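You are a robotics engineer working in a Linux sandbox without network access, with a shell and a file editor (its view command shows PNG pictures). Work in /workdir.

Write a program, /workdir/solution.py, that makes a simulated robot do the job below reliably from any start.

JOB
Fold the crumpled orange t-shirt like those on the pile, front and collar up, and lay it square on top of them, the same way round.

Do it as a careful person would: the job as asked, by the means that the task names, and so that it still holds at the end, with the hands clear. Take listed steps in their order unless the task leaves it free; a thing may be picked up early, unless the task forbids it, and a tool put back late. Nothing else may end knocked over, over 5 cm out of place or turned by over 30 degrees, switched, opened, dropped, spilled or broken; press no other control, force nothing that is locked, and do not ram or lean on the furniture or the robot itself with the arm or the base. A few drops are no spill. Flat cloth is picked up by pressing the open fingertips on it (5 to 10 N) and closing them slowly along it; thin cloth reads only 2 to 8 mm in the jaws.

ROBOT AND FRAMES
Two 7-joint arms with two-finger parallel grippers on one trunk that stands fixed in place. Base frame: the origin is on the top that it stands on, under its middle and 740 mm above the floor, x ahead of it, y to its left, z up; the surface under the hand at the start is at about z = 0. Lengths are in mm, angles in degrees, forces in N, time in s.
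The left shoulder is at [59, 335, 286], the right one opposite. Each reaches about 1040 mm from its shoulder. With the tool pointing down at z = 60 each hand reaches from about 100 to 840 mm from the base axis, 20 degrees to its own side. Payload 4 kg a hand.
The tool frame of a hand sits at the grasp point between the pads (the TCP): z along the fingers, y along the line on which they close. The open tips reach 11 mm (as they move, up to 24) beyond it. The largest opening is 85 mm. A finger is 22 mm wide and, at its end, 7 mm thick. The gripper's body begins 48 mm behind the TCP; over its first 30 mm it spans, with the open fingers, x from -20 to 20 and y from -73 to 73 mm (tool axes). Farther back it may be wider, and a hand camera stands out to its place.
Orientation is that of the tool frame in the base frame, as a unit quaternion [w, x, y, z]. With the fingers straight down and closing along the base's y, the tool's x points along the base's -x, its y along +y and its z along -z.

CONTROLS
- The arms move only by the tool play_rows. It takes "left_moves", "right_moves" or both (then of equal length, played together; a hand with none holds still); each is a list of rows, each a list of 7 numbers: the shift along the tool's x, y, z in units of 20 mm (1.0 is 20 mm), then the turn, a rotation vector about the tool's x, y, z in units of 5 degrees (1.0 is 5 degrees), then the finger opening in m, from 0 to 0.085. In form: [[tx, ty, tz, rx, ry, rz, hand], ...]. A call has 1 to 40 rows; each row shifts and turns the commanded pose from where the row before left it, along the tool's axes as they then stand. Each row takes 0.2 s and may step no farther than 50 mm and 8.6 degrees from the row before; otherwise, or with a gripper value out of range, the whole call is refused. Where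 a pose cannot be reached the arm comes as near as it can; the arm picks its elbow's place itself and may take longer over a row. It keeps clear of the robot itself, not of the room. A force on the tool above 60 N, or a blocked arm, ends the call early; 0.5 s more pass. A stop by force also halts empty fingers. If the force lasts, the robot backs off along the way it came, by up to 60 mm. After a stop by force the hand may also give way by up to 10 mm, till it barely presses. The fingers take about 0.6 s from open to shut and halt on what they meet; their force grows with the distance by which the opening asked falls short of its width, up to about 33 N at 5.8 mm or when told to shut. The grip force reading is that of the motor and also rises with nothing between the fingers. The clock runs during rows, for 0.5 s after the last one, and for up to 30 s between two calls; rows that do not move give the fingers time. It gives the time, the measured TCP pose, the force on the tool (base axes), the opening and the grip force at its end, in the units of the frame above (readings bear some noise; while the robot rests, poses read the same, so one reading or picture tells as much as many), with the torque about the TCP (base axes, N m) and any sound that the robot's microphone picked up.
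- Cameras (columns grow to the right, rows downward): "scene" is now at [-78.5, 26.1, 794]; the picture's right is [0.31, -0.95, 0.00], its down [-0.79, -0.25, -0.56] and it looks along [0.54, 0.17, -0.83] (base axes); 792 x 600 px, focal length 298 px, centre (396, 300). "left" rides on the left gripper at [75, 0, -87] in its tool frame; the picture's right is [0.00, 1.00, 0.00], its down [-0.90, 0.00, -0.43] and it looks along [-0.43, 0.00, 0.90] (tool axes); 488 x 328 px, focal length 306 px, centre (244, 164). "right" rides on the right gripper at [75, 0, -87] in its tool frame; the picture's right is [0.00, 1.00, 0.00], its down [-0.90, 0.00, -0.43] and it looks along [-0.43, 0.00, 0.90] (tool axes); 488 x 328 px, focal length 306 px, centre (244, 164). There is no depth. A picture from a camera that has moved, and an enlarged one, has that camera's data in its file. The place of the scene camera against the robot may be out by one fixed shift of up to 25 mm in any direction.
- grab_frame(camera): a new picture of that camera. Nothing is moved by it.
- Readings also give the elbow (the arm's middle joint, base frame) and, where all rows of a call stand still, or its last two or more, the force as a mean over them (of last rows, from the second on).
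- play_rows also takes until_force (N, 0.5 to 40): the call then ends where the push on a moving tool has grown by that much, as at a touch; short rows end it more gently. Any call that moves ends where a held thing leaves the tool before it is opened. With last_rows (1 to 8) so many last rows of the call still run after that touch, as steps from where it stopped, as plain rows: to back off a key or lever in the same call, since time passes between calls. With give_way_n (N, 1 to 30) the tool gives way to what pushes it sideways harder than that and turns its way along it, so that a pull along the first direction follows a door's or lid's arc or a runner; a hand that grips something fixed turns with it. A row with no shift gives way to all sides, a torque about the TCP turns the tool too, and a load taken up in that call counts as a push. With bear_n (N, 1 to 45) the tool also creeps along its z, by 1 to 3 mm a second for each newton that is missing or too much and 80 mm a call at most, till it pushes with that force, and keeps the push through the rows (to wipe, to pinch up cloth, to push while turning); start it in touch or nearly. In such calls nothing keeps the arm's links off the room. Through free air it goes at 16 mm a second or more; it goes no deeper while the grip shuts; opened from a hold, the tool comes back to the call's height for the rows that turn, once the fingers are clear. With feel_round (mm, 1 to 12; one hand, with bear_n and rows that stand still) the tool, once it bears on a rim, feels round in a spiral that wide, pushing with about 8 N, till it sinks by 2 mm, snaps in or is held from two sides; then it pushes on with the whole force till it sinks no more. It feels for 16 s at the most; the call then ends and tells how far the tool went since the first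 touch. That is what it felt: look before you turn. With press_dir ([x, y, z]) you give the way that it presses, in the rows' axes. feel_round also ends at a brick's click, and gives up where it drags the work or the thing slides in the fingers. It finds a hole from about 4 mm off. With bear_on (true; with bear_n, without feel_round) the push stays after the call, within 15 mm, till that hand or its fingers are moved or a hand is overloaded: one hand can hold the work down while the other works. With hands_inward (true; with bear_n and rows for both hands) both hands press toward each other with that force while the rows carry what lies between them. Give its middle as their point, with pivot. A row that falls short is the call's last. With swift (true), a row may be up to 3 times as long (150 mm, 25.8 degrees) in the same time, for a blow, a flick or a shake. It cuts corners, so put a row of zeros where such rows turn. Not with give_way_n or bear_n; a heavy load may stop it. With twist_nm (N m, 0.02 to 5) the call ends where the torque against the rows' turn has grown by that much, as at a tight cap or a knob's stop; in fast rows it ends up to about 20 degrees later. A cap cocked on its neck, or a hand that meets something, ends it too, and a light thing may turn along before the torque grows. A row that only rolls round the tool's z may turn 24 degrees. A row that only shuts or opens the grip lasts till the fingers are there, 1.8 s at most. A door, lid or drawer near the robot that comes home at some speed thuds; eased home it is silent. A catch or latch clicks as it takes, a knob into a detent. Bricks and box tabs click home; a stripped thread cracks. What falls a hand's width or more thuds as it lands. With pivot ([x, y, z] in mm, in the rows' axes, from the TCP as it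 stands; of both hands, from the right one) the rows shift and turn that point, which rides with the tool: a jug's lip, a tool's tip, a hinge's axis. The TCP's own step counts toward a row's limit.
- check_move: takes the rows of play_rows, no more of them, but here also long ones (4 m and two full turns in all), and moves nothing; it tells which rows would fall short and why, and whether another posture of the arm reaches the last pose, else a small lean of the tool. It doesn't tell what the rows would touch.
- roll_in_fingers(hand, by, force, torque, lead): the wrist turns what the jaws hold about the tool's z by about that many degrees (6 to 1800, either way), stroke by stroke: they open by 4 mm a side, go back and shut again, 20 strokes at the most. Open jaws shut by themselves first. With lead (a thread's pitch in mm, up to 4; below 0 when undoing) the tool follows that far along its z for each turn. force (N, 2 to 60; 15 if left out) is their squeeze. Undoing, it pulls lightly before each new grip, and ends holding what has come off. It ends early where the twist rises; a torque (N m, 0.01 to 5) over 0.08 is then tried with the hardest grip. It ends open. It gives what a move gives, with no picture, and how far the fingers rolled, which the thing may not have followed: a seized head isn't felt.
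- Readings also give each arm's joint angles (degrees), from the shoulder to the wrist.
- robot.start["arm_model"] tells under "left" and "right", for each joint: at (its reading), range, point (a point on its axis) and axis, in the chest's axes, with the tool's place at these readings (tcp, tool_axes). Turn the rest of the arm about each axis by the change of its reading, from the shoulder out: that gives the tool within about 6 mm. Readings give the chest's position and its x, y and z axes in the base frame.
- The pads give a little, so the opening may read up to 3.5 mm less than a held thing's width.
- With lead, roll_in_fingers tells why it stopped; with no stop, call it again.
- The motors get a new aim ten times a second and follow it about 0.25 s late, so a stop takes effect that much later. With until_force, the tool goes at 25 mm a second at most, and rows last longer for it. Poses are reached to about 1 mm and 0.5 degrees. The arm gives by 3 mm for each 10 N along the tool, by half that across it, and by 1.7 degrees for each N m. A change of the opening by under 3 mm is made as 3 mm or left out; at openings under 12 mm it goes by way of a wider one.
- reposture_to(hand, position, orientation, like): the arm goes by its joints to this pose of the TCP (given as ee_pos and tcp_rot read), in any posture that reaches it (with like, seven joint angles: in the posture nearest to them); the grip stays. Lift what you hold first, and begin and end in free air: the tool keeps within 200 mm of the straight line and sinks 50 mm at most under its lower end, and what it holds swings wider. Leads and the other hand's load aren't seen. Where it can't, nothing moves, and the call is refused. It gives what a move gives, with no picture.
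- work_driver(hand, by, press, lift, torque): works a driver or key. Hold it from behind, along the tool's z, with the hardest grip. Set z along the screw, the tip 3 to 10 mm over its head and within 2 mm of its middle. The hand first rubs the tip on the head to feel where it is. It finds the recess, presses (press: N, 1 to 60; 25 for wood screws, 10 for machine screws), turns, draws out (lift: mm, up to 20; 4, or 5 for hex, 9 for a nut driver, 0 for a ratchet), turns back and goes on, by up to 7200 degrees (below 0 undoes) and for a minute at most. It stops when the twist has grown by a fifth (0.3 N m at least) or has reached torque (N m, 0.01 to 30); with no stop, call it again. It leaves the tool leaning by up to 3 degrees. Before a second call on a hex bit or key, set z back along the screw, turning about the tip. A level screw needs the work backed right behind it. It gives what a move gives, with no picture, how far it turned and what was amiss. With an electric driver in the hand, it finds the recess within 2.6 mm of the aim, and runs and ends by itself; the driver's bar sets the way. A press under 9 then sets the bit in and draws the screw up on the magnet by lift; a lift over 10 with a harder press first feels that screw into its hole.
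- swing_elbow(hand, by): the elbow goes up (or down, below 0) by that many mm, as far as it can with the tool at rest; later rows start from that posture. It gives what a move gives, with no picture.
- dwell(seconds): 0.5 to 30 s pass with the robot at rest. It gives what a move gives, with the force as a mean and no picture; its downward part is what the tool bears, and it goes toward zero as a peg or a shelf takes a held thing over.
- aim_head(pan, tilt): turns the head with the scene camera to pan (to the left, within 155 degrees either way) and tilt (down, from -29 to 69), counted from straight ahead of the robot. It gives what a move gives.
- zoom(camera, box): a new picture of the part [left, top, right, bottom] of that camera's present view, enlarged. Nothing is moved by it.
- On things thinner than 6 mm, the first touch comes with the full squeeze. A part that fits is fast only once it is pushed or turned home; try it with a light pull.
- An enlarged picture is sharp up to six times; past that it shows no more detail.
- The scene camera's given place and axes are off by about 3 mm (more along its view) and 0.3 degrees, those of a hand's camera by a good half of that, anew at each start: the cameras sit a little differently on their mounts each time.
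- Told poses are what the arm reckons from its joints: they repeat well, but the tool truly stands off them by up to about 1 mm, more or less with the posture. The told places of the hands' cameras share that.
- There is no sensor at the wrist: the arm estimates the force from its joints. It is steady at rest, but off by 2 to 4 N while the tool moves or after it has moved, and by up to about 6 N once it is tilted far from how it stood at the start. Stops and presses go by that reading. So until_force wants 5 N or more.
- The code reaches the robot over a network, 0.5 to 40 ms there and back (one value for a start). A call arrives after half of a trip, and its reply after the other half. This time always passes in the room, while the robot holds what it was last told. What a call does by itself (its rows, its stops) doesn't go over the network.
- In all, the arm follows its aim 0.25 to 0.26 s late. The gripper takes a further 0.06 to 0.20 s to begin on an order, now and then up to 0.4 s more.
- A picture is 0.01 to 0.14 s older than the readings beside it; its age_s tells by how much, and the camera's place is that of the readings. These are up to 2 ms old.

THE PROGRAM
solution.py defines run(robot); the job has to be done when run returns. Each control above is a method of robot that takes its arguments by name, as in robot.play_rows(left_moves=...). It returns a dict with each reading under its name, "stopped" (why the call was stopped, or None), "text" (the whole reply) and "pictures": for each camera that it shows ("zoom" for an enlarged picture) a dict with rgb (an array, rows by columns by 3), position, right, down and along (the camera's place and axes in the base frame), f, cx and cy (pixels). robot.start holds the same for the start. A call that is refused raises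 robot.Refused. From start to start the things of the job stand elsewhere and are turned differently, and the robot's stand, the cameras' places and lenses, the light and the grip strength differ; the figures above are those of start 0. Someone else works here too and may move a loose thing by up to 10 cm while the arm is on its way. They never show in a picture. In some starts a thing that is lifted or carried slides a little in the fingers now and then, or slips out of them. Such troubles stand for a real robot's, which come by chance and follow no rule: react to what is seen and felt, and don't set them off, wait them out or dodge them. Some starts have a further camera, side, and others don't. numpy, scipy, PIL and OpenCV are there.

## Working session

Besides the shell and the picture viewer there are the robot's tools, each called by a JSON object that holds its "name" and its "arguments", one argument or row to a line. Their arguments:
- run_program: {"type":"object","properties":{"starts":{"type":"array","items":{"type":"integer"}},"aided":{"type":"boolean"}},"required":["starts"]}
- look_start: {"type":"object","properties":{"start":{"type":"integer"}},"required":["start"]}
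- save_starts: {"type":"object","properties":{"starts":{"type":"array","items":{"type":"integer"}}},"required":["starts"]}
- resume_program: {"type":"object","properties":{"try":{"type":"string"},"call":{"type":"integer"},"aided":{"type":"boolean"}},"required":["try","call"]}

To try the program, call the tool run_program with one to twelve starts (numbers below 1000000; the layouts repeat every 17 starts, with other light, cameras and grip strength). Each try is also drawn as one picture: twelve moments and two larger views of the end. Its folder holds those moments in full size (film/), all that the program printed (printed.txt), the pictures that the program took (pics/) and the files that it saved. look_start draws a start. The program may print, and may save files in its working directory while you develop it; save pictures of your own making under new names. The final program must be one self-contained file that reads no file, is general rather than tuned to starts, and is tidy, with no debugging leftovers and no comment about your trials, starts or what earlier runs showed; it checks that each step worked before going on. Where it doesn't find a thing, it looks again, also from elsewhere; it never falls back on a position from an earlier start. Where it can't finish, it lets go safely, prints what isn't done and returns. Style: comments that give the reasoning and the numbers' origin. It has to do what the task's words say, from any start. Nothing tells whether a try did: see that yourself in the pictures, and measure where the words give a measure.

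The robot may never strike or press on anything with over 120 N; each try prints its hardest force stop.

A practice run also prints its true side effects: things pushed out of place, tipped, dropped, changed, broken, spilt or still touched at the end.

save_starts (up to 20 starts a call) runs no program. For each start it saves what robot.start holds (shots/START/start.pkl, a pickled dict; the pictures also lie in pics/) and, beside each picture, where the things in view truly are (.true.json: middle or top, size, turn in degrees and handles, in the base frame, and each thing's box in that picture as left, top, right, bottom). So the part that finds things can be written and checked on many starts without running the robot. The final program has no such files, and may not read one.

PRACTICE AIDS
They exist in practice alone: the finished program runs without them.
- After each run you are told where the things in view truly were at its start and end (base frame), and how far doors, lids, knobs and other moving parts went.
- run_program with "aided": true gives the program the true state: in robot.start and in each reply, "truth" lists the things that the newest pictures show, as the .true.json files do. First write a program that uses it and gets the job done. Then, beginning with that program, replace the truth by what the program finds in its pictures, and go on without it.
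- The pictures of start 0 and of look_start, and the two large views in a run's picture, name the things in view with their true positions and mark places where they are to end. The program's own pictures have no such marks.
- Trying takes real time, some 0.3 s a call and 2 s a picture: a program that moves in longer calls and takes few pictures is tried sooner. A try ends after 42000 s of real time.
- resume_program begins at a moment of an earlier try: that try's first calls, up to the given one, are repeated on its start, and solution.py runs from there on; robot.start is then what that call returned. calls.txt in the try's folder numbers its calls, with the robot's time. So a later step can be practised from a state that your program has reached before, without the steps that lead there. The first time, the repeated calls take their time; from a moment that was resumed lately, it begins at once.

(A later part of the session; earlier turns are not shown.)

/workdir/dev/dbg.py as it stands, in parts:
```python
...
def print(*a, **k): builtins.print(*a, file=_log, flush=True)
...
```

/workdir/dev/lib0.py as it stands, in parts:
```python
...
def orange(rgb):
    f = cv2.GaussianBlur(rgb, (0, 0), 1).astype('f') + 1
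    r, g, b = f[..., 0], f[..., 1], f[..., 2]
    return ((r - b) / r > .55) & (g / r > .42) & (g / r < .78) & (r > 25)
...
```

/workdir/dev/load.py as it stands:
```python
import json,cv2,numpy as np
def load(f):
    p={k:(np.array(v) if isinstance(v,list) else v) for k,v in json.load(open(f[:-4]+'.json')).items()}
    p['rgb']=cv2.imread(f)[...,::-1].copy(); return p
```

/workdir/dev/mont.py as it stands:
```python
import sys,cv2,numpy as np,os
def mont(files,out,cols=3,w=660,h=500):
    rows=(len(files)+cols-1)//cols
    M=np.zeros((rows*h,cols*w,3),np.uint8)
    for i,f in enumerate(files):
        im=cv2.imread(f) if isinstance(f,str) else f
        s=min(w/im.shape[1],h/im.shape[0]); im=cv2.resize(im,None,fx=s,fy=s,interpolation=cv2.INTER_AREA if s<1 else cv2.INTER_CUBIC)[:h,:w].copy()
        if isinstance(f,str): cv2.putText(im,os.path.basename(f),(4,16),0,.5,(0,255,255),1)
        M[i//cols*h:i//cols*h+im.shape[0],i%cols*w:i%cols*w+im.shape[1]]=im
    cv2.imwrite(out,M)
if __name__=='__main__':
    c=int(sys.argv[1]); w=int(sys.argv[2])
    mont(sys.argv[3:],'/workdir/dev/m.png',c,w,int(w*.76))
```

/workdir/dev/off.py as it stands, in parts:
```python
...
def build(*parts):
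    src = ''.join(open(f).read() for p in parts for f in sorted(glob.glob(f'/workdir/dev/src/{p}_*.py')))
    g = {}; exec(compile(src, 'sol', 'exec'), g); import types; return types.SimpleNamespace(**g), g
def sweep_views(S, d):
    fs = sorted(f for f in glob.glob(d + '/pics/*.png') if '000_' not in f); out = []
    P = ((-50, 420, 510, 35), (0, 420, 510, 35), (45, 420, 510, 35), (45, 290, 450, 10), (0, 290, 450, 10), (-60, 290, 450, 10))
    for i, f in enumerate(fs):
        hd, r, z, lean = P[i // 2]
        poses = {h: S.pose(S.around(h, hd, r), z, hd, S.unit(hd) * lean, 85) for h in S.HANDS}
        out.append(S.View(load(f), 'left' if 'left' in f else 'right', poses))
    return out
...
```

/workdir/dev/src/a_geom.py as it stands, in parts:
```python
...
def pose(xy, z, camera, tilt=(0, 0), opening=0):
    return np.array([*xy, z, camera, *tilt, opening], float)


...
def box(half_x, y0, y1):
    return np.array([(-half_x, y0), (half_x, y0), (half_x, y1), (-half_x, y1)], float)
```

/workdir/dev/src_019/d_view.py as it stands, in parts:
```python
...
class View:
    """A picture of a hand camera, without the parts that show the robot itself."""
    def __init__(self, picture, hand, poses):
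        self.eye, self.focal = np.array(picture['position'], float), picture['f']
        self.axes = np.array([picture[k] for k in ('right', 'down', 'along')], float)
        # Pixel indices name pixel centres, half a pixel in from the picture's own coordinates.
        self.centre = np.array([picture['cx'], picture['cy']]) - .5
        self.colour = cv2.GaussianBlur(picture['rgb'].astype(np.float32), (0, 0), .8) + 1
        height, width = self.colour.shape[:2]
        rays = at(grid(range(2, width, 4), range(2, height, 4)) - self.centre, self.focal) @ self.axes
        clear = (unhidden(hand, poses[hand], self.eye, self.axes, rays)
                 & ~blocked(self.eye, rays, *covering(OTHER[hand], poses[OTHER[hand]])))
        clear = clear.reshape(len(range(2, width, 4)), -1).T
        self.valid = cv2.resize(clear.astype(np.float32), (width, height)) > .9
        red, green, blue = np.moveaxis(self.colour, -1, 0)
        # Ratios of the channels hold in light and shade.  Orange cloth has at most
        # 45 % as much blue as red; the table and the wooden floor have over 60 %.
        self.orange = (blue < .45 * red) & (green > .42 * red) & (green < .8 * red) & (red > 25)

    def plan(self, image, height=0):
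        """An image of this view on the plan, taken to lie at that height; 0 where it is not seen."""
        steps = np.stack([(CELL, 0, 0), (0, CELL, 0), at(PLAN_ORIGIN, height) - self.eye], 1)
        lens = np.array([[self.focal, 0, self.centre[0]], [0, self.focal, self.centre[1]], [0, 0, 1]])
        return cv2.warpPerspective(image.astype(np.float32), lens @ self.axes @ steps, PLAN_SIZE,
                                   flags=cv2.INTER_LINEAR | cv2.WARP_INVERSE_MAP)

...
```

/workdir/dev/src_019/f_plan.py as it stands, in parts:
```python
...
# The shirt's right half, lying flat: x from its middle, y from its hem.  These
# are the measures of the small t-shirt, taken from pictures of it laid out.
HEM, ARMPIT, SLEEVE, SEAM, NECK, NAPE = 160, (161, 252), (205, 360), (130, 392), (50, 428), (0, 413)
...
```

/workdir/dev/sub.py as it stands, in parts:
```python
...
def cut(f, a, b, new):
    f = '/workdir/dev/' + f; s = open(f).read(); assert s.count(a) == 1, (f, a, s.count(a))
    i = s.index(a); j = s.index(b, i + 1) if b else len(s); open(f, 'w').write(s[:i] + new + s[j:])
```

```bash
cd /workdir/dev; cat t11.py; echo ------; cat t10.py; echo ------; cat steps.py; echo -----; cat t8.py; echo -----; cat fake.py; cat sub.py; cat build.sh; cat sum.sh; ls ../runs | tail -30
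```

```text
from off import *
ims = []
for a in sys.argv[1:]:
    k, n = a.split(':'); d = f'../runs/{k}'
    files = sorted(f for f in glob.glob(d + '/pics/*.png') if '/000_' not in f); pic = dict(zip(map(int, re.findall(r'(?m)^#(\d+) pic', open(d + '/log.txt').read())), files))
    p = load(pic[int(n)]); c = cv2.GaussianBlur(p['rgb'].astype('f'), (0, 0), .8) + 1; r, g, b = np.moveaxis(c, -1, 0)
    ims += [p['rgb'][..., ::-1].copy(), cv2.applyColorMap(np.clip((b / r - .2) * 255 / .6, 0, 255).astype('u1'), cv2.COLORMAP_JET), cv2.applyColorMap(np.clip((g / r - .5) * 255 / .5, 0, 255).astype('u1'), cv2.COLORMAP_JET), np.dstack([((b < .45 * r) & (g > .42 * r) & (g < .8 * r) & (r > 25)).astype('u1') * 255] * 3)]
    m = (b < .55 * r); print(a, np.percentile((b / r)[m], [5, 50, 95, 99]).round(2), np.percentile((g / r)[m], [1, 50, 95, 99]).round(2), 'table', np.percentile((b / r)[~m], [1, 5, 50]).round(2), np.percentile((g / r)[~m], [5, 50]).round(2))
mont(ims, 'm.png', 4, 488, 328)
------
"""which tips would the new rule take, on the stored outlines after two-handed lays"""
from off import *
import pickle, zlib, base64
S, g = build('[a-g]')
def shirt_of(o):
    s = object.__new__(S.Shirt); s.trace(S.border(o, 2.5)); return s
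ims = []
for d in sorted(glob.glob('../runs/019_*')):
    L = open(d + '/log.txt').read().split('== step after call ')[1:]
    sh = sorted(int(re.findall(r'shirt_(\d+)', f)[0]) for f in glob.glob(d + '/shirt_*.txt'))
    for i, blk in enumerate(L):
        if not i or 'trouble' in L[i - 1] or not re.search(r"do \['(spread|lay_flat)", L[i - 1]): continue
        c0 = int(blk.split()[0]); k = [k for k in sh if k > c0]
        if not k or 'trouble' in blk.split('-- do')[0]: continue
        lay = pickle.loads(zlib.decompress(base64.b64decode(open(f'{d}/state_{c0}.txt').read())))['layout']; fr = lay['spread' if "['spread" in L[i - 1] else 'flat']
        s = shirt_of(np.loadtxt(f'{d}/shirt_{k[0]}.txt').reshape(-1, 2)); x, y = S.to_local(fr, s.outline).T
        tips = s.neighbours(fr); c = (0, 0, 255)
        im = np.zeros((200, 240, 3), 'u1'); px = lambda p: tuple(np.rint(S.to_local(fr, np.array(p[:2], float)) * (.38, -.38) + (120, 180)).astype(int).tolist())
        cv2.fillPoly(im, [np.array([px(p) for p in s.outline])], (60, 110, 150))
        t = re.search(r'own (\[\[.*?\]\]) neck (\[.*?\])', blk)
        for n, p in zip('0123N', eval(t[1]) + [eval(t[2])]): cv2.putText(im, n, (px(p)[0] - 4, px(p)[1] + 4), 0, .45, (255, 255, 255), 1)
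        for p in tips: cv2.circle(im, px(p), 7, c, 2)
        for p in s.outline[s.notches]: cv2.circle(im, px(p), 2, (255, 255, 0), -1)
        for p in s.outline[s.corners]: cv2.circle(im, px(p), 2, (255, 0, 255), -1)
        hem = s.hem()
        if hem: cv2.line(im, px(S.to_world(hem[0], [hem[1], 0])), px(S.to_world(hem[0], [-hem[1], 0])), (0, 255, 0), 2)
        cv2.putText(im, f"{d.split('start')[1]}/{i} {S.area(s.outline) / 1000:.0f}", (2, 10), 0, .4, (0, 255, 255)); ims.append(im)
mont(ims, 'm.png', 8, 240, 200)
------
"""steps.py try [cols] [first last]: the shirt before each step, seen from above"""
from off import *
from ortho import ortho
import os
d = '/workdir/runs/' + sys.argv[1]; cols = int(sys.argv[2]) if len(sys.argv) > 2 else 5
lo, hi = (int(sys.argv[3]), int(sys.argv[4])) if len(sys.argv) > 4 else (0, 99)
L = open(d + '/log.txt').read().split('== step after call ')[1:]
files = sorted(f for f in glob.glob(d + '/pics/*.png') if '/000_' not in f); pic = dict(zip(map(int, re.findall(r'(?m)^#(\d+) pic', open(d + '/log.txt').read())), files))
ims = []; W = min(1950 // cols, 640); SZ = int(os.environ.get('SZ', 640))
sh = sorted(int(re.findall(r'shirt_(\d+)', f)[0]) for f in glob.glob(d + '/shirt_*.txt'))
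for i, blk in enumerate(L):
    if not lo <= i <= hi: continue
    c0 = int(blk.split()[0]); nxt = int(L[i + 1].split()[0]) if i + 1 < len(L) else 1e9
    s = [k for k in sh if c0 < k <= nxt]
    if not s: continue
    o = np.loadtxt(f'{d}/shirt_{s[0]}.txt').reshape(-1, 2); m = (o.max(0) + o.min(0)) / 2
    x0, x1, y0, y1 = int(m[0] - SZ / 2), int(m[0] - SZ / 2) + SZ, int(m[1] - SZ / 2), int(m[1] - SZ / 2) + SZ
    best = None
    for n, cam in re.findall(r'#(\d+) pic (left|right)', blk):
        if int(n) > s[0]: break
        f = [pic[int(n)]] if int(n) in pic else []
        if not f: continue
        im = ortho(load(f[0]), x0, x1, y0, y1, SZ / W, 4, 0).astype(int)
        sc = ((im[..., 2] < .45 * im[..., 0]) & (im[..., 0] > 40)).sum()
        if best is None or sc > 1.15 * best[0]: best = sc, im, n
    if best is None: continue
    im = np.clip(best[1][..., ::-1] * (200 / np.percentile(best[1], 97)), 0, 255).astype('u1').copy()
    px = lambda p: (int((y1 - p[1]) * W / SZ), int((x1 - p[0]) * W / SZ))
    for p in o[::3]: cv2.circle(im, px(p), 0, (255, 255, 0))
    t = re.search(r'own (\[\[.*?\]\]) neck (\[.*?\])', blk)
    if t:
        for k, p in enumerate(eval(t[1])): cv2.putText(im, str(k), (px(p)[0] - 4, px(p)[1] + 4), 0, .5, (255, 0, 0), 2)
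        cv2.putText(im, 'N', (px(eval(t[2]))[0] - 4, px(eval(t[2]))[1] + 4), 0, .5, (255, 0, 0), 2)
    for g in re.findall(r'aim \w+ \[(.*?)\]', blk): cv2.circle(im, px([float(v) for v in g.split()]), 6, (0, 0, 255), 2)
    do = re.search(r"-- do \['(\w+)'.*", blk)
    cv2.putText(im, f"{i} #{best[2]} {do[1] if do else ''} {'T' if 'trouble' in blk else ''} @{m.astype(int).tolist()}", (4, 14), 0, .5, (0, 255, 255), 1)
    ims.append(im)
mont(ims, '/workdir/dev/m.png', cols, W, W)
-----
"""whole program on a kinematic robot with scripted silhouettes"""
from off import *
from fake import Fake
import time, inspect
S, g = build('[a-i]'); np.set_printoptions(precision=0, suppress=True, linewidth=250)
k = int(sys.argv[1]); faceup = len(sys.argv) > 2
fr = {0: (655, 484, 46), 14: (619, 448, 46), 2: (129, -555, -89), 9: (79, -505, -89)}[k]
V = sweep_views(S, f'../runs/018_start{k}'); R = S.Room(V)
W = dict(pile=np.array(fr, float), shirt=S.Shirt(V, R, 20).outline, pr=None, z=4)
PR = np.array([(-35, -90), (35, -90), (0, -10)], float)
def hook(pic):
    im = np.full((328, 488, 3), (150, 140, 125), 'u1')
    rays = S.at(np.moveaxis(np.indices((328, 488))[::-1], 0, -1) - (243.5, 163.5), 306) @ np.array([pic['right'], pic['down'], pic['along']])
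    def draw(poly, z, c):
        xy = pic['position'][:2] - rays[..., :2] * (pic['position'][2] - z) / np.minimum(rays[..., 2:], -1)
        im[S.look_up(S.filled(poly), xy)] = c
    if k in (2, 9): draw(max(R.outlines, key=S.area), 20, (110, 130, 145))
    draw(S.to_world(W['pile'], S.box(92, -110, 110)), 38, (50, 90, 50)); draw(S.to_world(W['pile'], PR), 42, (200, 200, 200))
    draw(W['shirt'], W['z'], (170, 110, 40))
    if W['pr'] is not None: draw(W['pr'], W['z'], (200, 200, 200))
    return im
robot = Fake(k); robot.hook = hook
sweep = S.Hands.sweep
def sw(self): sweep(self); return V
S.Hands.sweep = sw
FULL = np.r_[S.HALF_OUTLINE, S.HALF_OUTLINE[-2:0:-1] * (-1, 1)]
perform = S.Hands.perform; rate = g['rate']; plan = S.Arms.plan; worst = []
def pl(self, *a, **kw):
    r = plan(self, *a, **kw); worst.append(round(float(r[1]), 1)); return r
S.Arms.plan = pl
def pf(self, shirt, options, **kw):
    global faceup
    names = [f.function for f in inspect.stack()[1:5]]; job = inspect.stack()[1].frame.f_locals['self']; L = job.layout
    t = robot.r['t']; c = time.process_time(); print('   look strains', worst); worst.clear()
    rs = [rate(self.room, o)[0] for o in options]
    ch = perform(self, shirt, options, **kw); name = [n for n in names if n != 'do'][0]
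    print(name, 'rating', round(min(rs), 1), 'plans', worst, 't', t, '->', robot.r['t'], 'cpu', round(time.process_time() - c, 1), {h: round(float(S.length(p[4:6]))) for h, p in self.arms.pose.items()}); worst.clear()
    W['pr'] = None
    if name == 'drag':
        h = list(options[ch])[0]; n = 290 if 'drag_heap' in names else 470
        W['shirt'] = S.to_world(L.drags[h], np.array([(0, -20), (70, 120), (80, n - 70), (-50, n), (-80, n - 150), (-50, 80)]))
    elif name == 'spread':
        W['shirt'] = S.to_world(L.spread, np.array([(-205, -15), (0, 50), (205, -15), (170, 150), (100, 310), (10, 290), (-170, 130)] if kw['span'] == 380 else [(-235, -10), (235, -10), (230, 60), (160, 70), (160, 305), (-160, 300), (-160, 70), (-230, 60)]))
    elif name in ('lay_flat', 'turn_over'):
        W['shirt'] = S.to_world(L.flat, FULL)
        if name == 'turn_over': faceup = False
        if faceup: W['pr'] = S.to_world(L.flat, PR + (0, 330))
    elif name == 'fold_side':
        loc = S.to_local(job.frame, S.border(W['shirt'], 5)); s = 1 if loc[:, 0].max() > 120 else -1; loc[:, 0] = s * np.minimum(s * loc[:, 0], 92); W['shirt'] = S.to_world(job.frame, loc)
    elif name == 'halve':
        if len(list(options[0].values())[0]) == 2: W['shirt'] = W['shirt'] + (options[0]['left'][1] - options[0]['left'][0])[:2]
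        else: W['shirt'] = S.to_world(job.frame, S.box(92, 0, 215)); W['pr'] = S.to_world(S.moved(job.frame, 0, 108, 180), PR); W['z'] = 8
    elif name == 'stack':
        W['shirt'] = S.to_world(W['pile'], S.box(92, -108, 108)); W['pr'] = S.to_world(W['pile'], PR); W['z'] = 50
    return ch
S.Hands.perform = pf
push = S.Hands.push
def pu(self, pile, shift):
    push(self, pile, shift); print('push', shift, worst, robot.r['t']); worst.clear(); d = S.turned(shift, W['pile'][2]); W['pile'][:2] += d
    if W['z'] > 30: W['shirt'] = W['shirt'] + d; W['pr'] = W['pr'] + d
S.Hands.push = pu
S.run(robot); print('end', robot.r['t'], time.process_time())
-----
"""kinematic stand-in for the robot, with the least-norm IK that the simulator uses"""
import numpy as np, pickle, inspect
from scipy.spatial.transform import Rotation as Rot
from kin import Arm
H = ('left', 'right')
def seg(a, b, n): return np.linspace(a, b, n)
class Fake:
    class Refused(Exception): pass
    def __init__(s, k, walls=()):
        s.start = pickle.load(open(f'/workdir/shots/{k}/start.pkl', 'rb')); s.r = {a: b for a, b in s.start.items() if a not in ('pictures', 'arm_model')}; s.hook = None
        s.A = {h: Arm(s.start, h) for h in H}; s.q = {h: np.array(s.start[h + '_joint angles'], float) for h in H}; s.walls = walls; s.notes = []; s.repost = 0; s.P = {}
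        for h in H: s.put(h, *s.get(h))
    def get(s, h):
        q = s.r[h + '_tcp_rot']; return np.array(s.r[h + '_ee_pos'], float), Rot.from_quat([*q[1:], q[0]])
    def put(s, h, p, R):
        s.q[h], e, a, P = s.A[h].ik(p, R.as_matrix(), s.q[h], it=4, pull=0)
        if e > 3: s.q[h], e, a, P = s.A[h].ik(p, R.as_matrix(), s.q[h], it=20, pull=0)
        z = R.as_matrix()[:, 2]; w = p - 310 * z
        s.P[h] = np.r_[seg(P[1], P[3], 6)[2:], seg(P[3], w, 5)[1:], seg(w, p - 95 * z, 4)[1:]]
        q = R.as_quat(); s.r = dict(s.r); s.r[h + '_ee_pos'] = p.tolist(); s.r[h + '_tcp_rot'] = [q[3], *q[:3]]
        s.r[h + '_joint angles'] = s.q[h].tolist(); s.r[h + '_elbow'] = P[3].tolist(); return e
    def play_rows(s, **k):
        n = len(k.get('left_moves') or k['right_moves']); assert n <= 40; wall = arm = lim = 999; err = 0
        for i in range(n):
            for h in H:
                if h + '_moves' not in k: continue
                r = np.array(k[h + '_moves'][i]); p, R = s.get(h)
                if np.linalg.norm(r[:3]) * 20 > 50 or np.linalg.norm(r[3:6]) * 5 > 8.6: raise s.Refused(f'row too long {r}')
                err = max(err, s.put(h, p + R.apply(r[:3] * 20), R * Rot.from_rotvec(r[3:6] * 5, degrees=True))); s.r[h + '_opening'] = max(r[6] * 1000, 2.); s.r[h + '_finger_force'] = 33.
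                L = s.A[h].lim; m = np.minimum(s.q[h] - L[:, 0], L[:, 1] - s.q[h])
                if m.min() < lim: lim, which = m.min(), f'{h[0]}{m.argmin() + 1}'
                for nrm, off in s.walls: wall = min(wall, off - (s.P[h][:, :2] @ nrm).max() - 48)
            arm = min(arm, np.linalg.norm(s.P['left'][:, None] - s.P['right'], axis=-1).min() - 92)
            if 'until_force' in k and n > 22 and len(k) == 2 and p[2] < 66: s.r['stopped'] = 'touch'; break
        else: s.r['stopped'] = None
        who = [x.function for x in inspect.stack(0)[1:8] if x.function not in ('play', 'move', 'travel', '<lambda>')][0]
        s.notes.append((who, wall, arm, lim, which, err)); s.r['t'] = round(s.r['t'] + n * .2 + .5, 1); return s.r
    def reposture_to(s, hand, position, orientation, like):
        s.q[hand] = np.array(like); s.put(hand, np.array(position), Rot.from_quat([*orientation[1:], orientation[0]])); s.r['t'] += 3; s.repost += 1
        assert abs(s.q[hand] - like).max() < 6, (s.q[hand], like); return s.r
    def dwell(s, seconds): s.r = dict(s.r); s.r['t'] += seconds; return s.r
    def grab_frame(s, camera):
        p, R = s.get(camera); M = R.as_matrix()
        pic = dict(position=p + M @ [75, 0, -87], right=M[:, 1], down=M @ [-.9017, 0, -.4323], along=M @ [-.4323, 0, .9017], f=306., cx=244., cy=164., rgb=np.zeros((328, 488, 3), 'u1'))
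        if s.hook: pic['rgb'] = s.hook(pic)
        return dict(s.r, pictures={camera: pic})
def sub(f, *pairs):
    f = '/workdir/dev/' + f; s = open(f).read()
    for a, b in zip(pairs[::2], pairs[1::2]):
        assert s.count(a) == 1, (f, a, s.count(a)); s = s.replace(a, b)
    open(f, 'w').write(s)
def cut(f, a, b, new):
    f = '/workdir/dev/' + f; s = open(f).read(); assert s.count(a) == 1, (f, a, s.count(a))
    i = s.index(a); j = s.index(b, i + 1) if b else len(s); open(f, 'w').write(s[:i] + new + s[j:])
#!/bin/bash
# build.sh [try call [patch.py]]
cd /workdir; cat dev/src/*_*.py > solution.py
[ -n "$3" ] && cat $3 >> solution.py
cat dev/dbg.py >> solution.py
[ -n "$2" ] && echo "STATE_CALL = $2; STATE = '$(cat runs/$1/state_$2.txt)'" >> solution.py
python3 -m py_compile solution.py && wc -l solution.py
#!/bin/bash
for d in /workdir/runs/$1_start*; do echo "#### $d"; grep -v -E "^#|^   (aim|thing)|^== step" $d/log.txt | sed 's/np.float64//g; s/array//g' | cut -c1-${2:-170} | uniq -c | sed 's/^ *1 //'; tail -1 $d/log.txt | cut -c1-60; done
012_start11
013_start11
014_start11
015_start11
016_start11
017_start11
018_start0
018_start11
018_start14
018_start19
018_start2
018_start21
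018_start26
018_start29
018_start3
018_start43
018_start6
018_start9
019_start0
019_start14
019_start19
019_start2
019_start21
019_start29
019_start3
019_start5
019_start6
019_start9
020_start2
020_start9
```

```bash
cd /workdir/dev; cat off.py; cat > t12.py <<'E'
"""cloth/table colour ratios in the hand cameras of saved starts"""
from off import *
rows = []
for d in sorted(glob.glob('../shots/*'), key=lambda d: int(d.split('/')[-1])):
    for cam in ('left', 'right'):
        f = f'{d}/pics/000_{cam}.png'
        p = load(f); c = cv2.GaussianBlur(p['rgb'].astype('f'), (0, 0), .8) + 1; r, g, b = np.moveaxis(c, -1, 0)
        T = json.load(open(f.replace('.png', '.true.json'))); T = T if isinstance(T, list) else T.get('things', T)
        t = [t for t in T if t['name'] == 'small t-shirt']
        if not t: continue
        x0, y0, x1, y1 = np.clip(t[0]['box'], 0, 488).astype(int); box = np.zeros(r.shape, bool); box[y0:y1, x0:x1] = 1
        bright = r > 40; ref = np.median((b / r)[bright & ~box]); m = box & (b / r < .62 * ref) & (r > 25)
        if m.sum() < 1500: continue
        rows.append((int(d.split('/')[-1]), cam == 'left', m.sum(), *np.percentile((b / r)[m], [1, 50, 95]), *np.percentile((g / r)[m], [1, 50, 99]), ref, np.median((g / r)[bright & ~box]), np.median(r[m]), np.percentile(r[m], 1), (r[m] > 250).mean()))
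np.set_printoptions(precision=2, suppress=True, linewidth=200, threshold=100000); R = np.array(rows); print(R[np.argsort(R[:, 4])])
E
python3 t12.py
```

```text
import sys, glob, json, numpy as np, cv2, re, importlib
sys.path.insert(0, '/workdir/dev')
from load import load
from mont import mont
def build(*parts):
    src = ''.join(open(f).read() for p in parts for f in sorted(glob.glob(f'/workdir/dev/src/{p}_*.py')))
    g = {}; exec(compile(src, 'sol', 'exec'), g); import types; return types.SimpleNamespace(**g), g
def sweep_views(S, d):
    fs = sorted(f for f in glob.glob(d + '/pics/*.png') if '000_' not in f); out = []
    P = ((-50, 420, 510, 35), (0, 420, 510, 35), (45, 420, 510, 35), (45, 290, 450, 10), (0, 290, 450, 10), (-60, 290, 450, 10))
    for i, f in enumerate(fs):
        hd, r, z, lean = P[i // 2]
        poses = {h: S.pose(S.around(h, hd, r), z, hd, S.unit(hd) * lean, 85) for h in S.HANDS}
        out.append(S.View(load(f), 'left' if 'left' in f else 'right', poses))
    return out
def show(a):
    "plan -> x up, y left"
    return np.ascontiguousarray(np.swapaxes(a, 0, 1)[::-1, ::-1])Traceback (most recent call last):
  File "/workdir/dev/t12.py", line 11, in <module>
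    x0, y0, x1, y1 = np.clip(t[0]['box'], 0, 488).astype(int); box = np.zeros(r.shape, bool); box[y0:y1, x0:x1] = 1
                             ~~~~^^^^^^^
KeyError: 'box'
```

```bash
cd /workdir/dev; cat ../shots/0/pics/000_right.true.json | head -c 1500; echo; sed -i "s/if t\['name'\] == 'small t-shirt'\]/if t['name'] == 'small t-shirt' and 'box' in t]/" t12.py; python3 t12.py
```

```text
{"time_s": 0.0, "things": [{"name": "small t-shirt", "centre": [428.0, 216.0, 24.0], "corners": [[334.0, 260.0, 21.0], [361.0, 115.0, 27.0], [531.0, 154.0, 3.0], [447.0, 342.0, 7.0]], "top_z": 68.0, "own_corners": [[401.0, 156.0, 1.0], [504.0, 195.0, 1.0], [391.0, 270.0, 1.0], [475.0, 189.0, 11.0]], "lies_open": 0.22, "neck": [387.0, 221.0, 2.0], "box": [309, 47, 487, 193]}, {"name": "folded small t-shirt", "centre": [655.0, 484.0, 31.0], "size": [189.0, 229.0, 21.0], "yaw": 46.0, "tilt": 0, "foot_top_z": [21.0, 42.0], "box": [442, 236, 488, 309]}, {"name": "folded small t-shirt", "centre": [661.0, 489.0, 10.0], "size": [189.0, 229.0, 21.0], "yaw": 44.0, "tilt": 0, "foot_top_z": [-2.0, 22.0], "box": [435, 226, 488, 286]}]}
[[   54.       1.    1924.       0.1      0.27     0.39     0.59     0.67     0.77     0.7      0.89   104.33    26.67     0.  ]
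 [   12.       1.    9081.       0.14     0.32     0.42     0.59     0.68     0.74     0.76     0.9    129.11    27.45     0.  ]
 [   32.       1.    2937.       0.13     0.32     0.44     0.63     0.71     0.8      0.77     0.93   105.74    28.02     0.  ]
 [    1.       1.   14072.       0.19     0.33     0.44     0.53     0.69     0.74     0.78     0.91   127.31    45.61     0.  ]
 [   52.       1.    8444.       0.16     0.33     0.43     0.59     0.7      0.76     0.79     0.93   118.2     29.26     0.  ]
 [   37.       1.   10696.       0.14     0.33     0.44     0.64     0.72     0.78     0.77     0.93   123.28    30.39     0.  ]
 [   40.       1.    5287.       0.15     0.33     0.43     0.61     0.72     0.77     0.77     0.94   103.97    29.51     0.  ]
 [    0.       1.    4900.       0.2      0.34     0.46     0.64     0.72     0.79     0.83     0.95    94.24    27.5      0.  ]
 [   41.       1.   10924.       0.13     0.34     0.47     0.59     0.71     0.78     0.81     0.94   115.68    29.3      0.  ]
 [   17.       1.    7172.       0.16     0.34     0.44     0.62     0.73     0.8      0.79     0.95   134.65    33.54     0.  ]
 [   48.       0.   19872.       0.29     0.34     0.41     0.46     0.69     0.73     0.74     0.86   205.52   124.94     0.05]
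 [   10.       1.   21402.       0.18     0.34     0.45     0.48     0.71     0.77     0.8      0.94   117.52    35.22     0.  ]
 [   52.       0.   18973.       0.29     0.34     0.42     0.48     0.71     0.76     0.76     0.9    131.29    67.47     0.  ]
 [   37.       0.   19644.       0.26     0.34     0.44     0.53     0.72     0.78     0.79     0.93   136.75    73.63     0.  ]
 [   25.       1.    2011.       0.27     0.35     0.44     0.67     0.7      0.76     0.78     0.92   119.78    42.7      0.  ]
 [   18.       1.   10305.       0.18     0.35     0.46     0.63     0.73     0.79     0.84     0.97   116.1     32.64     0.  ]
 [   40.       0.   18419.       0.3      0.35     0.42     0.48     0.73     0.77     0.8      0.95   131.32    75.17     0.  ]
 [   29.       1.    9839.       0.18     0.35     0.46     0.64     0.72     0.78     0.81     0.93   153.81    32.16     0.  ]
 [   23.       1.   12292.       0.21     0.35     0.45     0.64     0.73     0.78     0.81     0.95   158.57    58.07     0.  ]
 [   54.       0.   20339.       0.28     0.36     0.42     0.48     0.73     0.77     0.77     0.92   189.14    80.39     0.  ]
 [    5.       0.   16835.       0.32     0.36     0.42     0.7      0.74     0.77     0.77     0.92   177.5    112.36     0.  ]
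 [   51.       1.   11799.       0.2      0.36     0.47     0.64     0.73     0.79     0.84     0.96   140.04    36.45     0.  ]
 [   29.       0.   17886.       0.27     0.36     0.44     0.48     0.72     0.76     0.78     0.9    180.93    67.7      0.  ]
 [   10.       0.   13157.       0.25     0.36     0.44     0.5      0.73     0.78     0.78     0.92   130.62    44.9      0.  ]
 [    4.       1.    7358.       0.16     0.36     0.46     0.61     0.73     0.79     0.84     0.96   138.33    34.84     0.  ]
 [   20.       0.   16529.       0.27     0.36     0.45     0.49     0.72     0.78     0.84     0.94   131.28    52.71     0.  ]
 [   50.       1.   16464.       0.22     0.37     0.46     0.49     0.71     0.78     0.82     0.93   172.38    43.81     0.01]
 [   20.       1.   10275.       0.15     0.37     0.49     0.61     0.74     0.8      0.84     0.97   115.99    31.64     0.  ]
 [    1.       0.   19838.       0.29     0.37     0.45     0.48     0.72     0.76     0.79     0.91   153.25    70.23     0.  ]
 [   14.       0.   23496.       0.32     0.37     0.45     0.46     0.7      0.75     0.84     0.91   127.86    75.63     0.  ]
 [   41.       0.   19943.       0.3      0.37     0.45     0.48     0.73     0.77     0.8      0.91   135.79    78.76     0.  ]
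 [   42.       1.    2078.       0.13     0.37     0.47     0.61     0.73     0.78     0.84     0.96   102.01    29.64     0.  ]
 [   17.       0.   17196.       0.28     0.37     0.45     0.51     0.74     0.78     0.77     0.93   189.59    76.74     0.  ]
 [   34.       1.   12042.       0.21     0.37     0.48     0.63     0.74     0.8      0.86     0.97   123.13    33.86     0.  ]
 [   51.       0.   17317.       0.27     0.37     0.44     0.5      0.73     0.77     0.77     0.91   141.49    53.15     0.  ]
 [   21.       1.   17313.       0.22     0.37     0.48     0.5      0.74     0.79     0.85     0.96   158.19    42.54     0.  ]
 [   30.       1.   17155.       0.21     0.38     0.5      0.62     0.73     0.8      0.87     0.96   142.38    33.34     0.  ]
 [   31.       0.   24808.       0.31     0.38     0.47     0.49     0.73     0.79     0.85     0.96   125.68    72.75     0.  ]
 [   22.       0.   19906.       0.33     0.38     0.45     0.48     0.71     0.76     0.84     0.92   157.1     75.37     0.  ]
 [   15.       0.   19225.       0.28     0.38     0.46     0.49     0.73     0.77     0.83     0.94   148.5     50.54     0.  ]
 [   15.       1.   16274.       0.22     0.38     0.49     0.51     0.74     0.8      0.86     0.97   132.16    34.06     0.  ]
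 [   32.       0.   19079.       0.26     0.38     0.47     0.49     0.73     0.78     0.84     0.94   138.27    46.53     0.  ]
 [   12.       0.   24222.       0.29     0.38     0.47     0.49     0.74     0.79     0.84     0.95   171.28    63.71     0.  ]
 [   23.       0.   16066.       0.32     0.38     0.47     0.5      0.76     0.81     0.84     0.96   166.45    77.93     0.  ]
 [   18.       0.   14543.       0.33     0.38     0.46     0.5      0.74     0.79     0.82     0.93   159.02    84.74     0.  ]
 [   38.       1.   12437.       0.22     0.38     0.53     0.61     0.74     0.8      0.89     0.97   108.85    30.95     0.  ]
 [   50.       0.   20611.       0.34     0.38     0.47     0.49     0.74     0.79     0.88     0.96   139.04    85.58     0.  ]
 [   34.       0.   16511.       0.3      0.38     0.46     0.5      0.73     0.78     0.83     0.92   148.66    59.43     0.  ]
 [   35.       0.   17196.       0.32     0.39     0.46     0.5      0.73     0.78     0.83     0.93   136.74    65.58     0.  ]
 [   42.       0.   13846.       0.34     0.39     0.47     0.49     0.73     0.78     0.86     0.94   157.81    99.81     0.  ]
 [    4.       0.   13951.       0.32     0.39     0.46     0.51     0.76     0.8      0.82     0.94   181.2     75.44     0.  ]
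 [   30.       0.   16217.       0.31     0.39     0.46     0.49     0.73     0.77     0.82     0.91   145.64    53.85     0.  ]
 [   24.       1.    1968.       0.15     0.39     0.49     0.66     0.75     0.8      0.86     0.98    90.14    28.07     0.  ]
 [    6.       1.    5031.       0.23     0.39     0.5      0.64     0.74     0.81     0.9      0.98   142.32    40.98     0.  ]
 [    7.       0.   20206.       0.28     0.39     0.49     0.49     0.75     0.8      0.88     0.96   127.07    48.19     0.  ]
 [   47.       1.   15110.       0.24     0.4      0.5      0.51     0.74     0.8      0.89     0.97   140.08    37.88     0.  ]
 [    3.       1.    3048.       0.18     0.4      0.51     0.67     0.76     0.81     0.91     0.99   110.71    31.33     0.  ]
 [    7.       1.    4404.       0.2      0.4      0.52     0.68     0.77     0.84     0.94     1.     113.84    30.33     0.  ]
 [   35.       1.   13186.       0.25     0.4      0.53     0.66     0.77     0.83     0.93     1.01   101.78    34.99     0.  ]
 [    8.       0.   14747.       0.37     0.4      0.46     0.5      0.75     0.78     0.84     0.93   205.99   136.45     0.01]
 [   25.       0.   16345.       0.35     0.4      0.48     0.5      0.75     0.8      0.91     0.98   141.49    88.49     0.  ]
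 [   39.       1.    2741.       0.25     0.41     0.54     0.69     0.78     0.85     0.95     1.02    89.16    27.97     0.  ]
 [   27.       1.   15712.       0.24     0.41     0.52     0.51     0.77     0.82     0.92     0.99   127.06    37.29     0.  ]
 [    6.       0.   15757.       0.37     0.41     0.48     0.5      0.75     0.79     0.87     0.94   153.44    93.4      0.  ]
 [   33.       1.   14846.       0.25     0.41     0.51     0.51     0.74     0.8      0.91     0.97   150.11    42.61     0.  ]
 [   47.       0.   17808.       0.36     0.41     0.5      0.51     0.75     0.79     0.88     0.95   143.74    74.06     0.  ]
 [    0.       0.   15325.       0.33     0.41     0.49     0.51     0.75     0.79     0.85     0.93   143.85    59.       0.  ]
 [   13.       0.   15103.       0.35     0.41     0.49     0.5      0.74     0.78     0.86     0.93   135.98    62.48     0.  ]
 [   16.       0.   21149.       0.36     0.41     0.5      0.51     0.77     0.82     0.93     1.     143.25    83.91     0.  ]
 [   21.       0.   15876.       0.33     0.41     0.49     0.51     0.77     0.81     0.89     0.96   167.18    65.05     0.  ]
 [    3.       0.   20645.       0.36     0.41     0.51     0.51     0.77     0.82     0.93     0.99   135.08    80.44     0.  ]
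 [   38.       0.   15502.       0.29     0.41     0.52     0.5      0.74     0.8      0.93     0.95   115.51    40.37     0.  ]
 [   13.       1.   14712.       0.23     0.42     0.55     0.62     0.77     0.83     0.97     1.02   110.34    32.4      0.  ]
 [   46.       0.   18439.       0.34     0.42     0.51     0.51     0.76     0.81     0.92     0.98   165.3     58.92     0.  ]
 [   24.       0.   17933.       0.34     0.42     0.52     0.53     0.79     0.85     0.96     1.01   126.08    58.8      0.  ]
 [   27.       0.   14491.       0.34     0.42     0.51     0.52     0.77     0.81     0.9      0.97   155.56    55.79     0.  ]
 [   49.       0.   15894.       0.37     0.42     0.51     0.53     0.76     0.8      0.88     0.96   152.59    72.51     0.  ]
 [   44.       0.   12312.       0.36     0.44     0.52     0.53     0.78     0.82     0.91     0.97   162.05    75.62     0.  ]
 [   39.       0.   21531.       0.39     0.44     0.52     0.53     0.78     0.83     0.95     1.     127.57    64.71     0.  ]
 [   44.       1.   12889.       0.28     0.44     0.57     0.59     0.8      0.86     0.99     1.04   148.32    41.92     0.  ]
 [   33.       0.   20808.       0.4      0.45     0.55     0.51     0.76     0.81     1.01     0.99   150.22    89.5      0.  ]]
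```

```bash
cd /workdir/dev; python3 - <<'E'
from sub import *
cut('src/d_view.py', "        # Ratios of the channels hold", "\n    def plan(self", '''        # Ratios of the channels hold in light and shade, but not from one light or camera to the next.  The
        # cloth has 27 to 45 % as much blue as red and the table 2.2 times that, so the limit is set between them.
        warm = self.valid & (red > 25) & (green > .42 * red) & (green < .9 * red)
        sure = (blue / red)[warm & (blue < .48 * red)]
        self.orange = warm & (blue < red * (min(1.45 * np.median(sure), .61) if len(sure) > 600 else .48))
''')
E
cat > t13.py <<'E'
from off import *
S, g = build('[a-e]')
ims = []
for k in sys.argv[1:]:
    for cam in ('right', 'left'):
        p = load(f'../shots/{k}/pics/000_{cam}.png')
        far = {h: S.pose((3000, 3000), 300, 0, opening=85) for h in S.HANDS}
        v = S.View(p, cam, far); im = p['rgb'][..., ::-1].copy(); m = v.orange.astype('u1')
        im[(cv2.dilate(m, np.ones((3, 3))) - m) > 0] = (255, 0, 255); cv2.putText(im, k, (4, 14), 0, .5, (0, 255, 255)); ims.append(im)
mont(ims, 'm.png', 4, 488, 328)
E
python3 t13.py 33 44 39 54 48 12 24 38
cat > t14.py <<'E'
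"""orange outside the largest patch in the sweep views"""
from off import *
S, g = build('[a-e]')
for d in sorted(glob.glob('../runs/018_*')):
    out = []
    for v in sweep_views(S, d):
        n, lab, st, _ = cv2.connectedComponentsWithStats(v.orange.astype('u1')); a = sorted(st[1:, 4], reverse=True) + [0, 0]
        out.append((int(a[0]), int(sum(a[1:]))))
    print(d, out)
E
python3 t14.py
```

```text
../runs/018_start0 [(2214, 289), (0, 0), (7001, 195), (1060, 495), (177, 0), (6373, 0), (7552, 0), (0, 0), (10486, 0), (0, 0), (9559, 0), (0, 0)]
../runs/018_start11 [(2557, 0), (0, 0), (0, 0), (0, 0), (0, 0), (2995, 0), (0, 0), (8002, 5), (3177, 0), (3942, 0), (7660, 0), (2850, 266)]
../runs/018_start14 [(6404, 7), (0, 0), (5706, 207), (507, 379), (169, 0), (6997, 0), (2773, 0), (297, 0), (9338, 0), (759, 0), (9186, 0), (0, 0)]
../runs/018_start19 [(3410, 0), (0, 0), (0, 0), (0, 0), (0, 0), (3087, 0), (0, 0), (8311, 15), (3548, 9), (4653, 0), (7056, 3), (3067, 279)]
../runs/018_start2 [(3150, 0), (0, 0), (1, 0), (0, 0), (1, 0), (3164, 0), (0, 0), (8192, 26), (3488, 7), (4419, 0), (7270, 0), (2919, 244)]
../runs/018_start21 [(2564, 63), (0, 0), (7937, 221), (49, 40), (178, 0), (6414, 0), (7227, 0), (0, 0), (10376, 0), (0, 0), (9510, 0), (0, 0)]
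../runs/018_start26 [(3034, 0), (0, 0), (0, 0), (0, 0), (0, 0), (3402, 0), (0, 0), (8356, 0), (3574, 0), (2632, 172), (9283, 0), (1884, 247)]
../runs/018_start29 [(6573, 0), (0, 0), (4609, 214), (1469, 0), (194, 0), (6820, 0), (4571, 0), (115, 0), (9724, 9), (1382, 0), (9645, 0), (0, 0)]
../runs/018_start3 [(3645, 0), (0, 0), (7828, 197), (44, 0), (40, 5), (6578, 0), (6439, 0), (0, 0), (9773, 7), (0, 0), (9113, 0), (0, 0)]
../runs/018_start43 [(2980, 0), (0, 0), (0, 0), (0, 0), (3, 2), (3624, 0), (5, 4), (8312, 0), (3401, 0), (2796, 189), (9475, 0), (1966, 249)]
../runs/018_start6 [(4951, 0), (0, 0), (7836, 204), (20, 18), (56, 24), (6817, 0), (4527, 0), (0, 0), (9491, 0), (0, 0), (8858, 0), (0, 0)]
../runs/018_start9 [(2921, 0), (0, 0), (0, 0), (0, 0), (0, 0), (3863, 0), (0, 0), (8221, 0), (3185, 0), (2701, 185), (9417, 0), (1896, 242)]
```

View /workdir/dev/m.png

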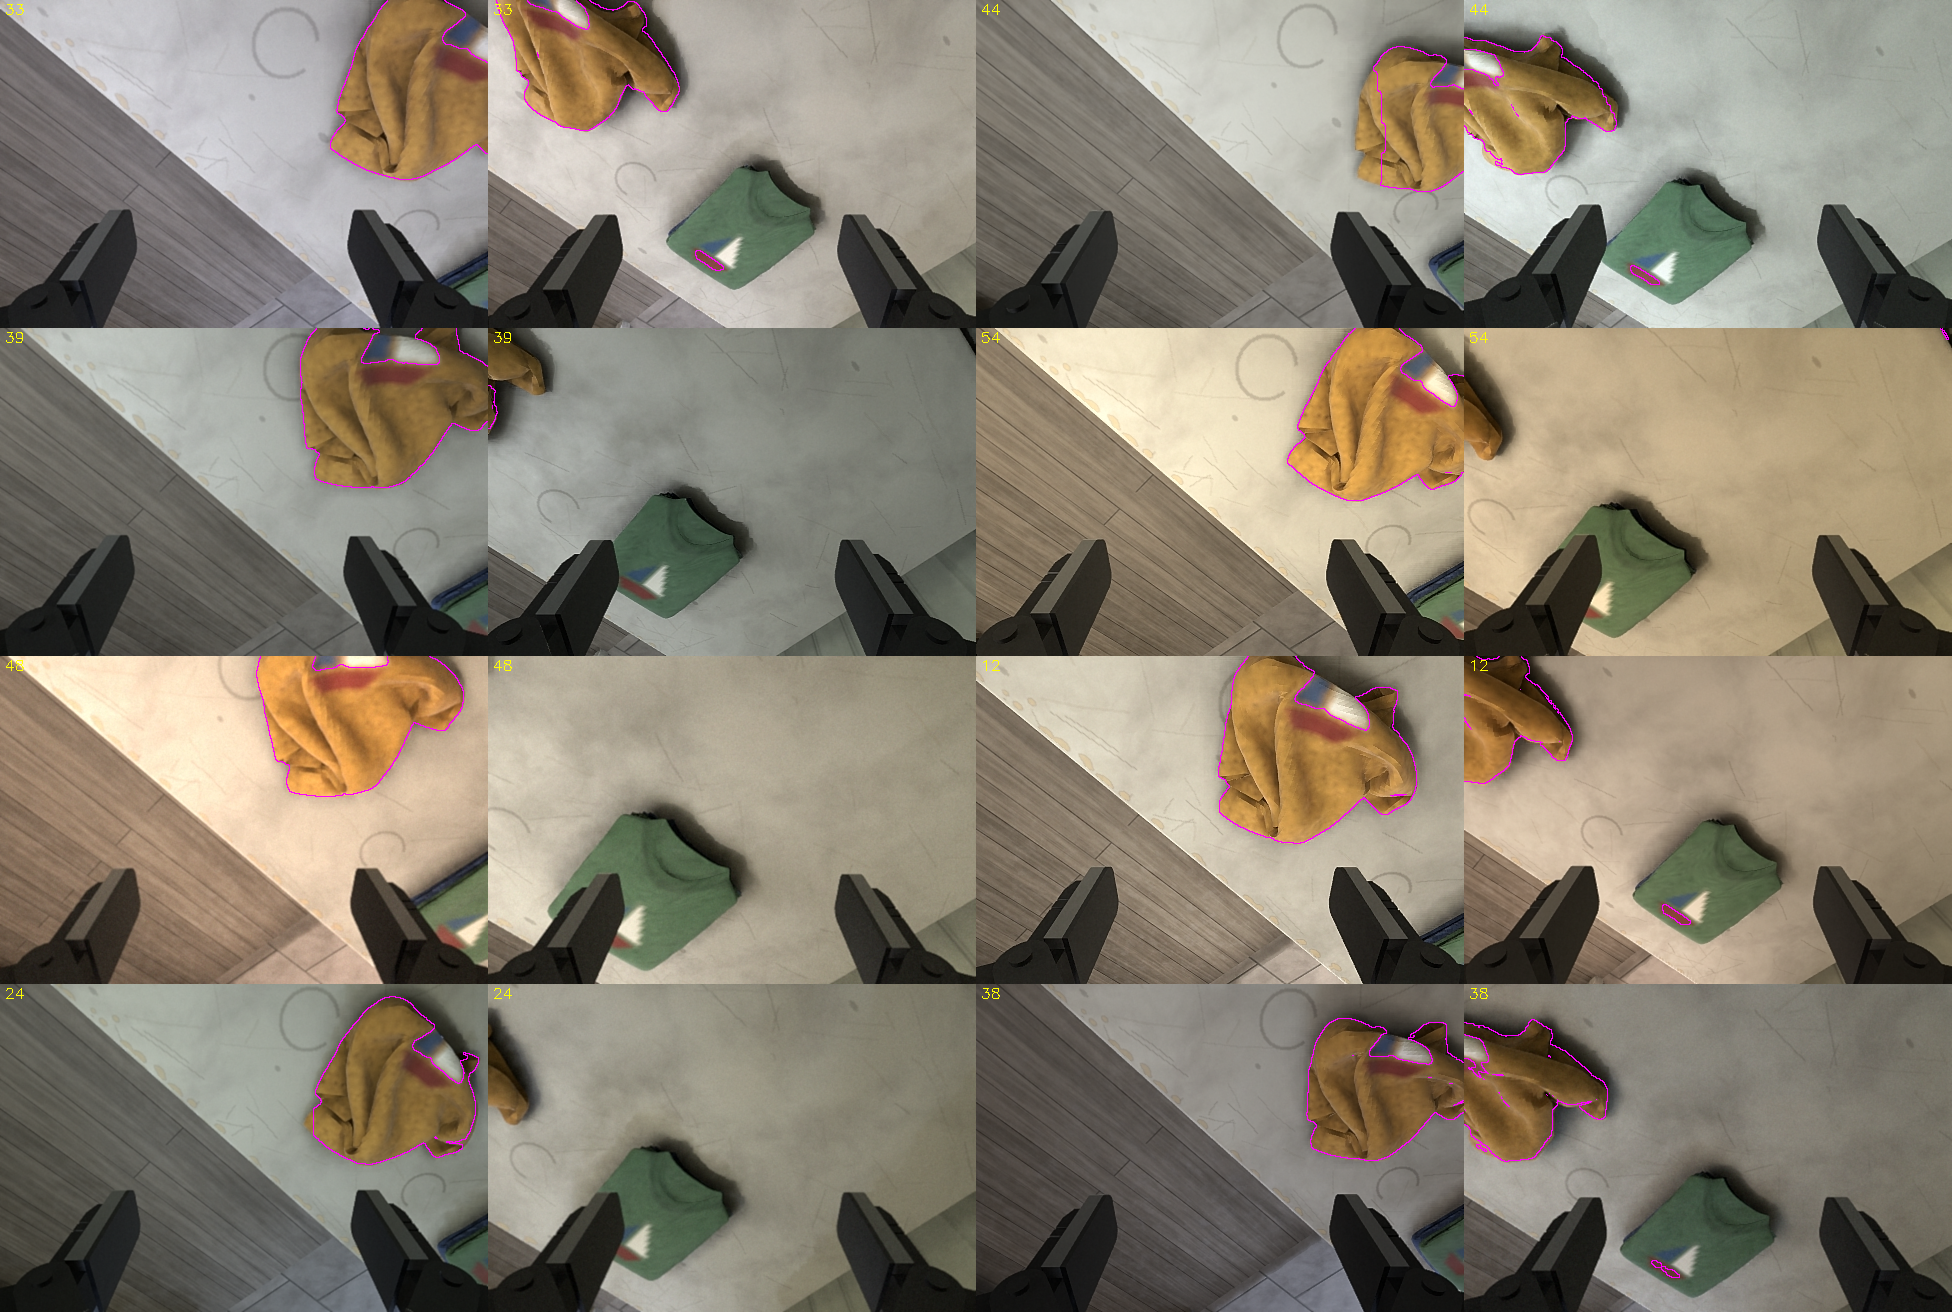

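```bash
cd /workdir/dev; python3 t10.py
```

```text
(no output)
```

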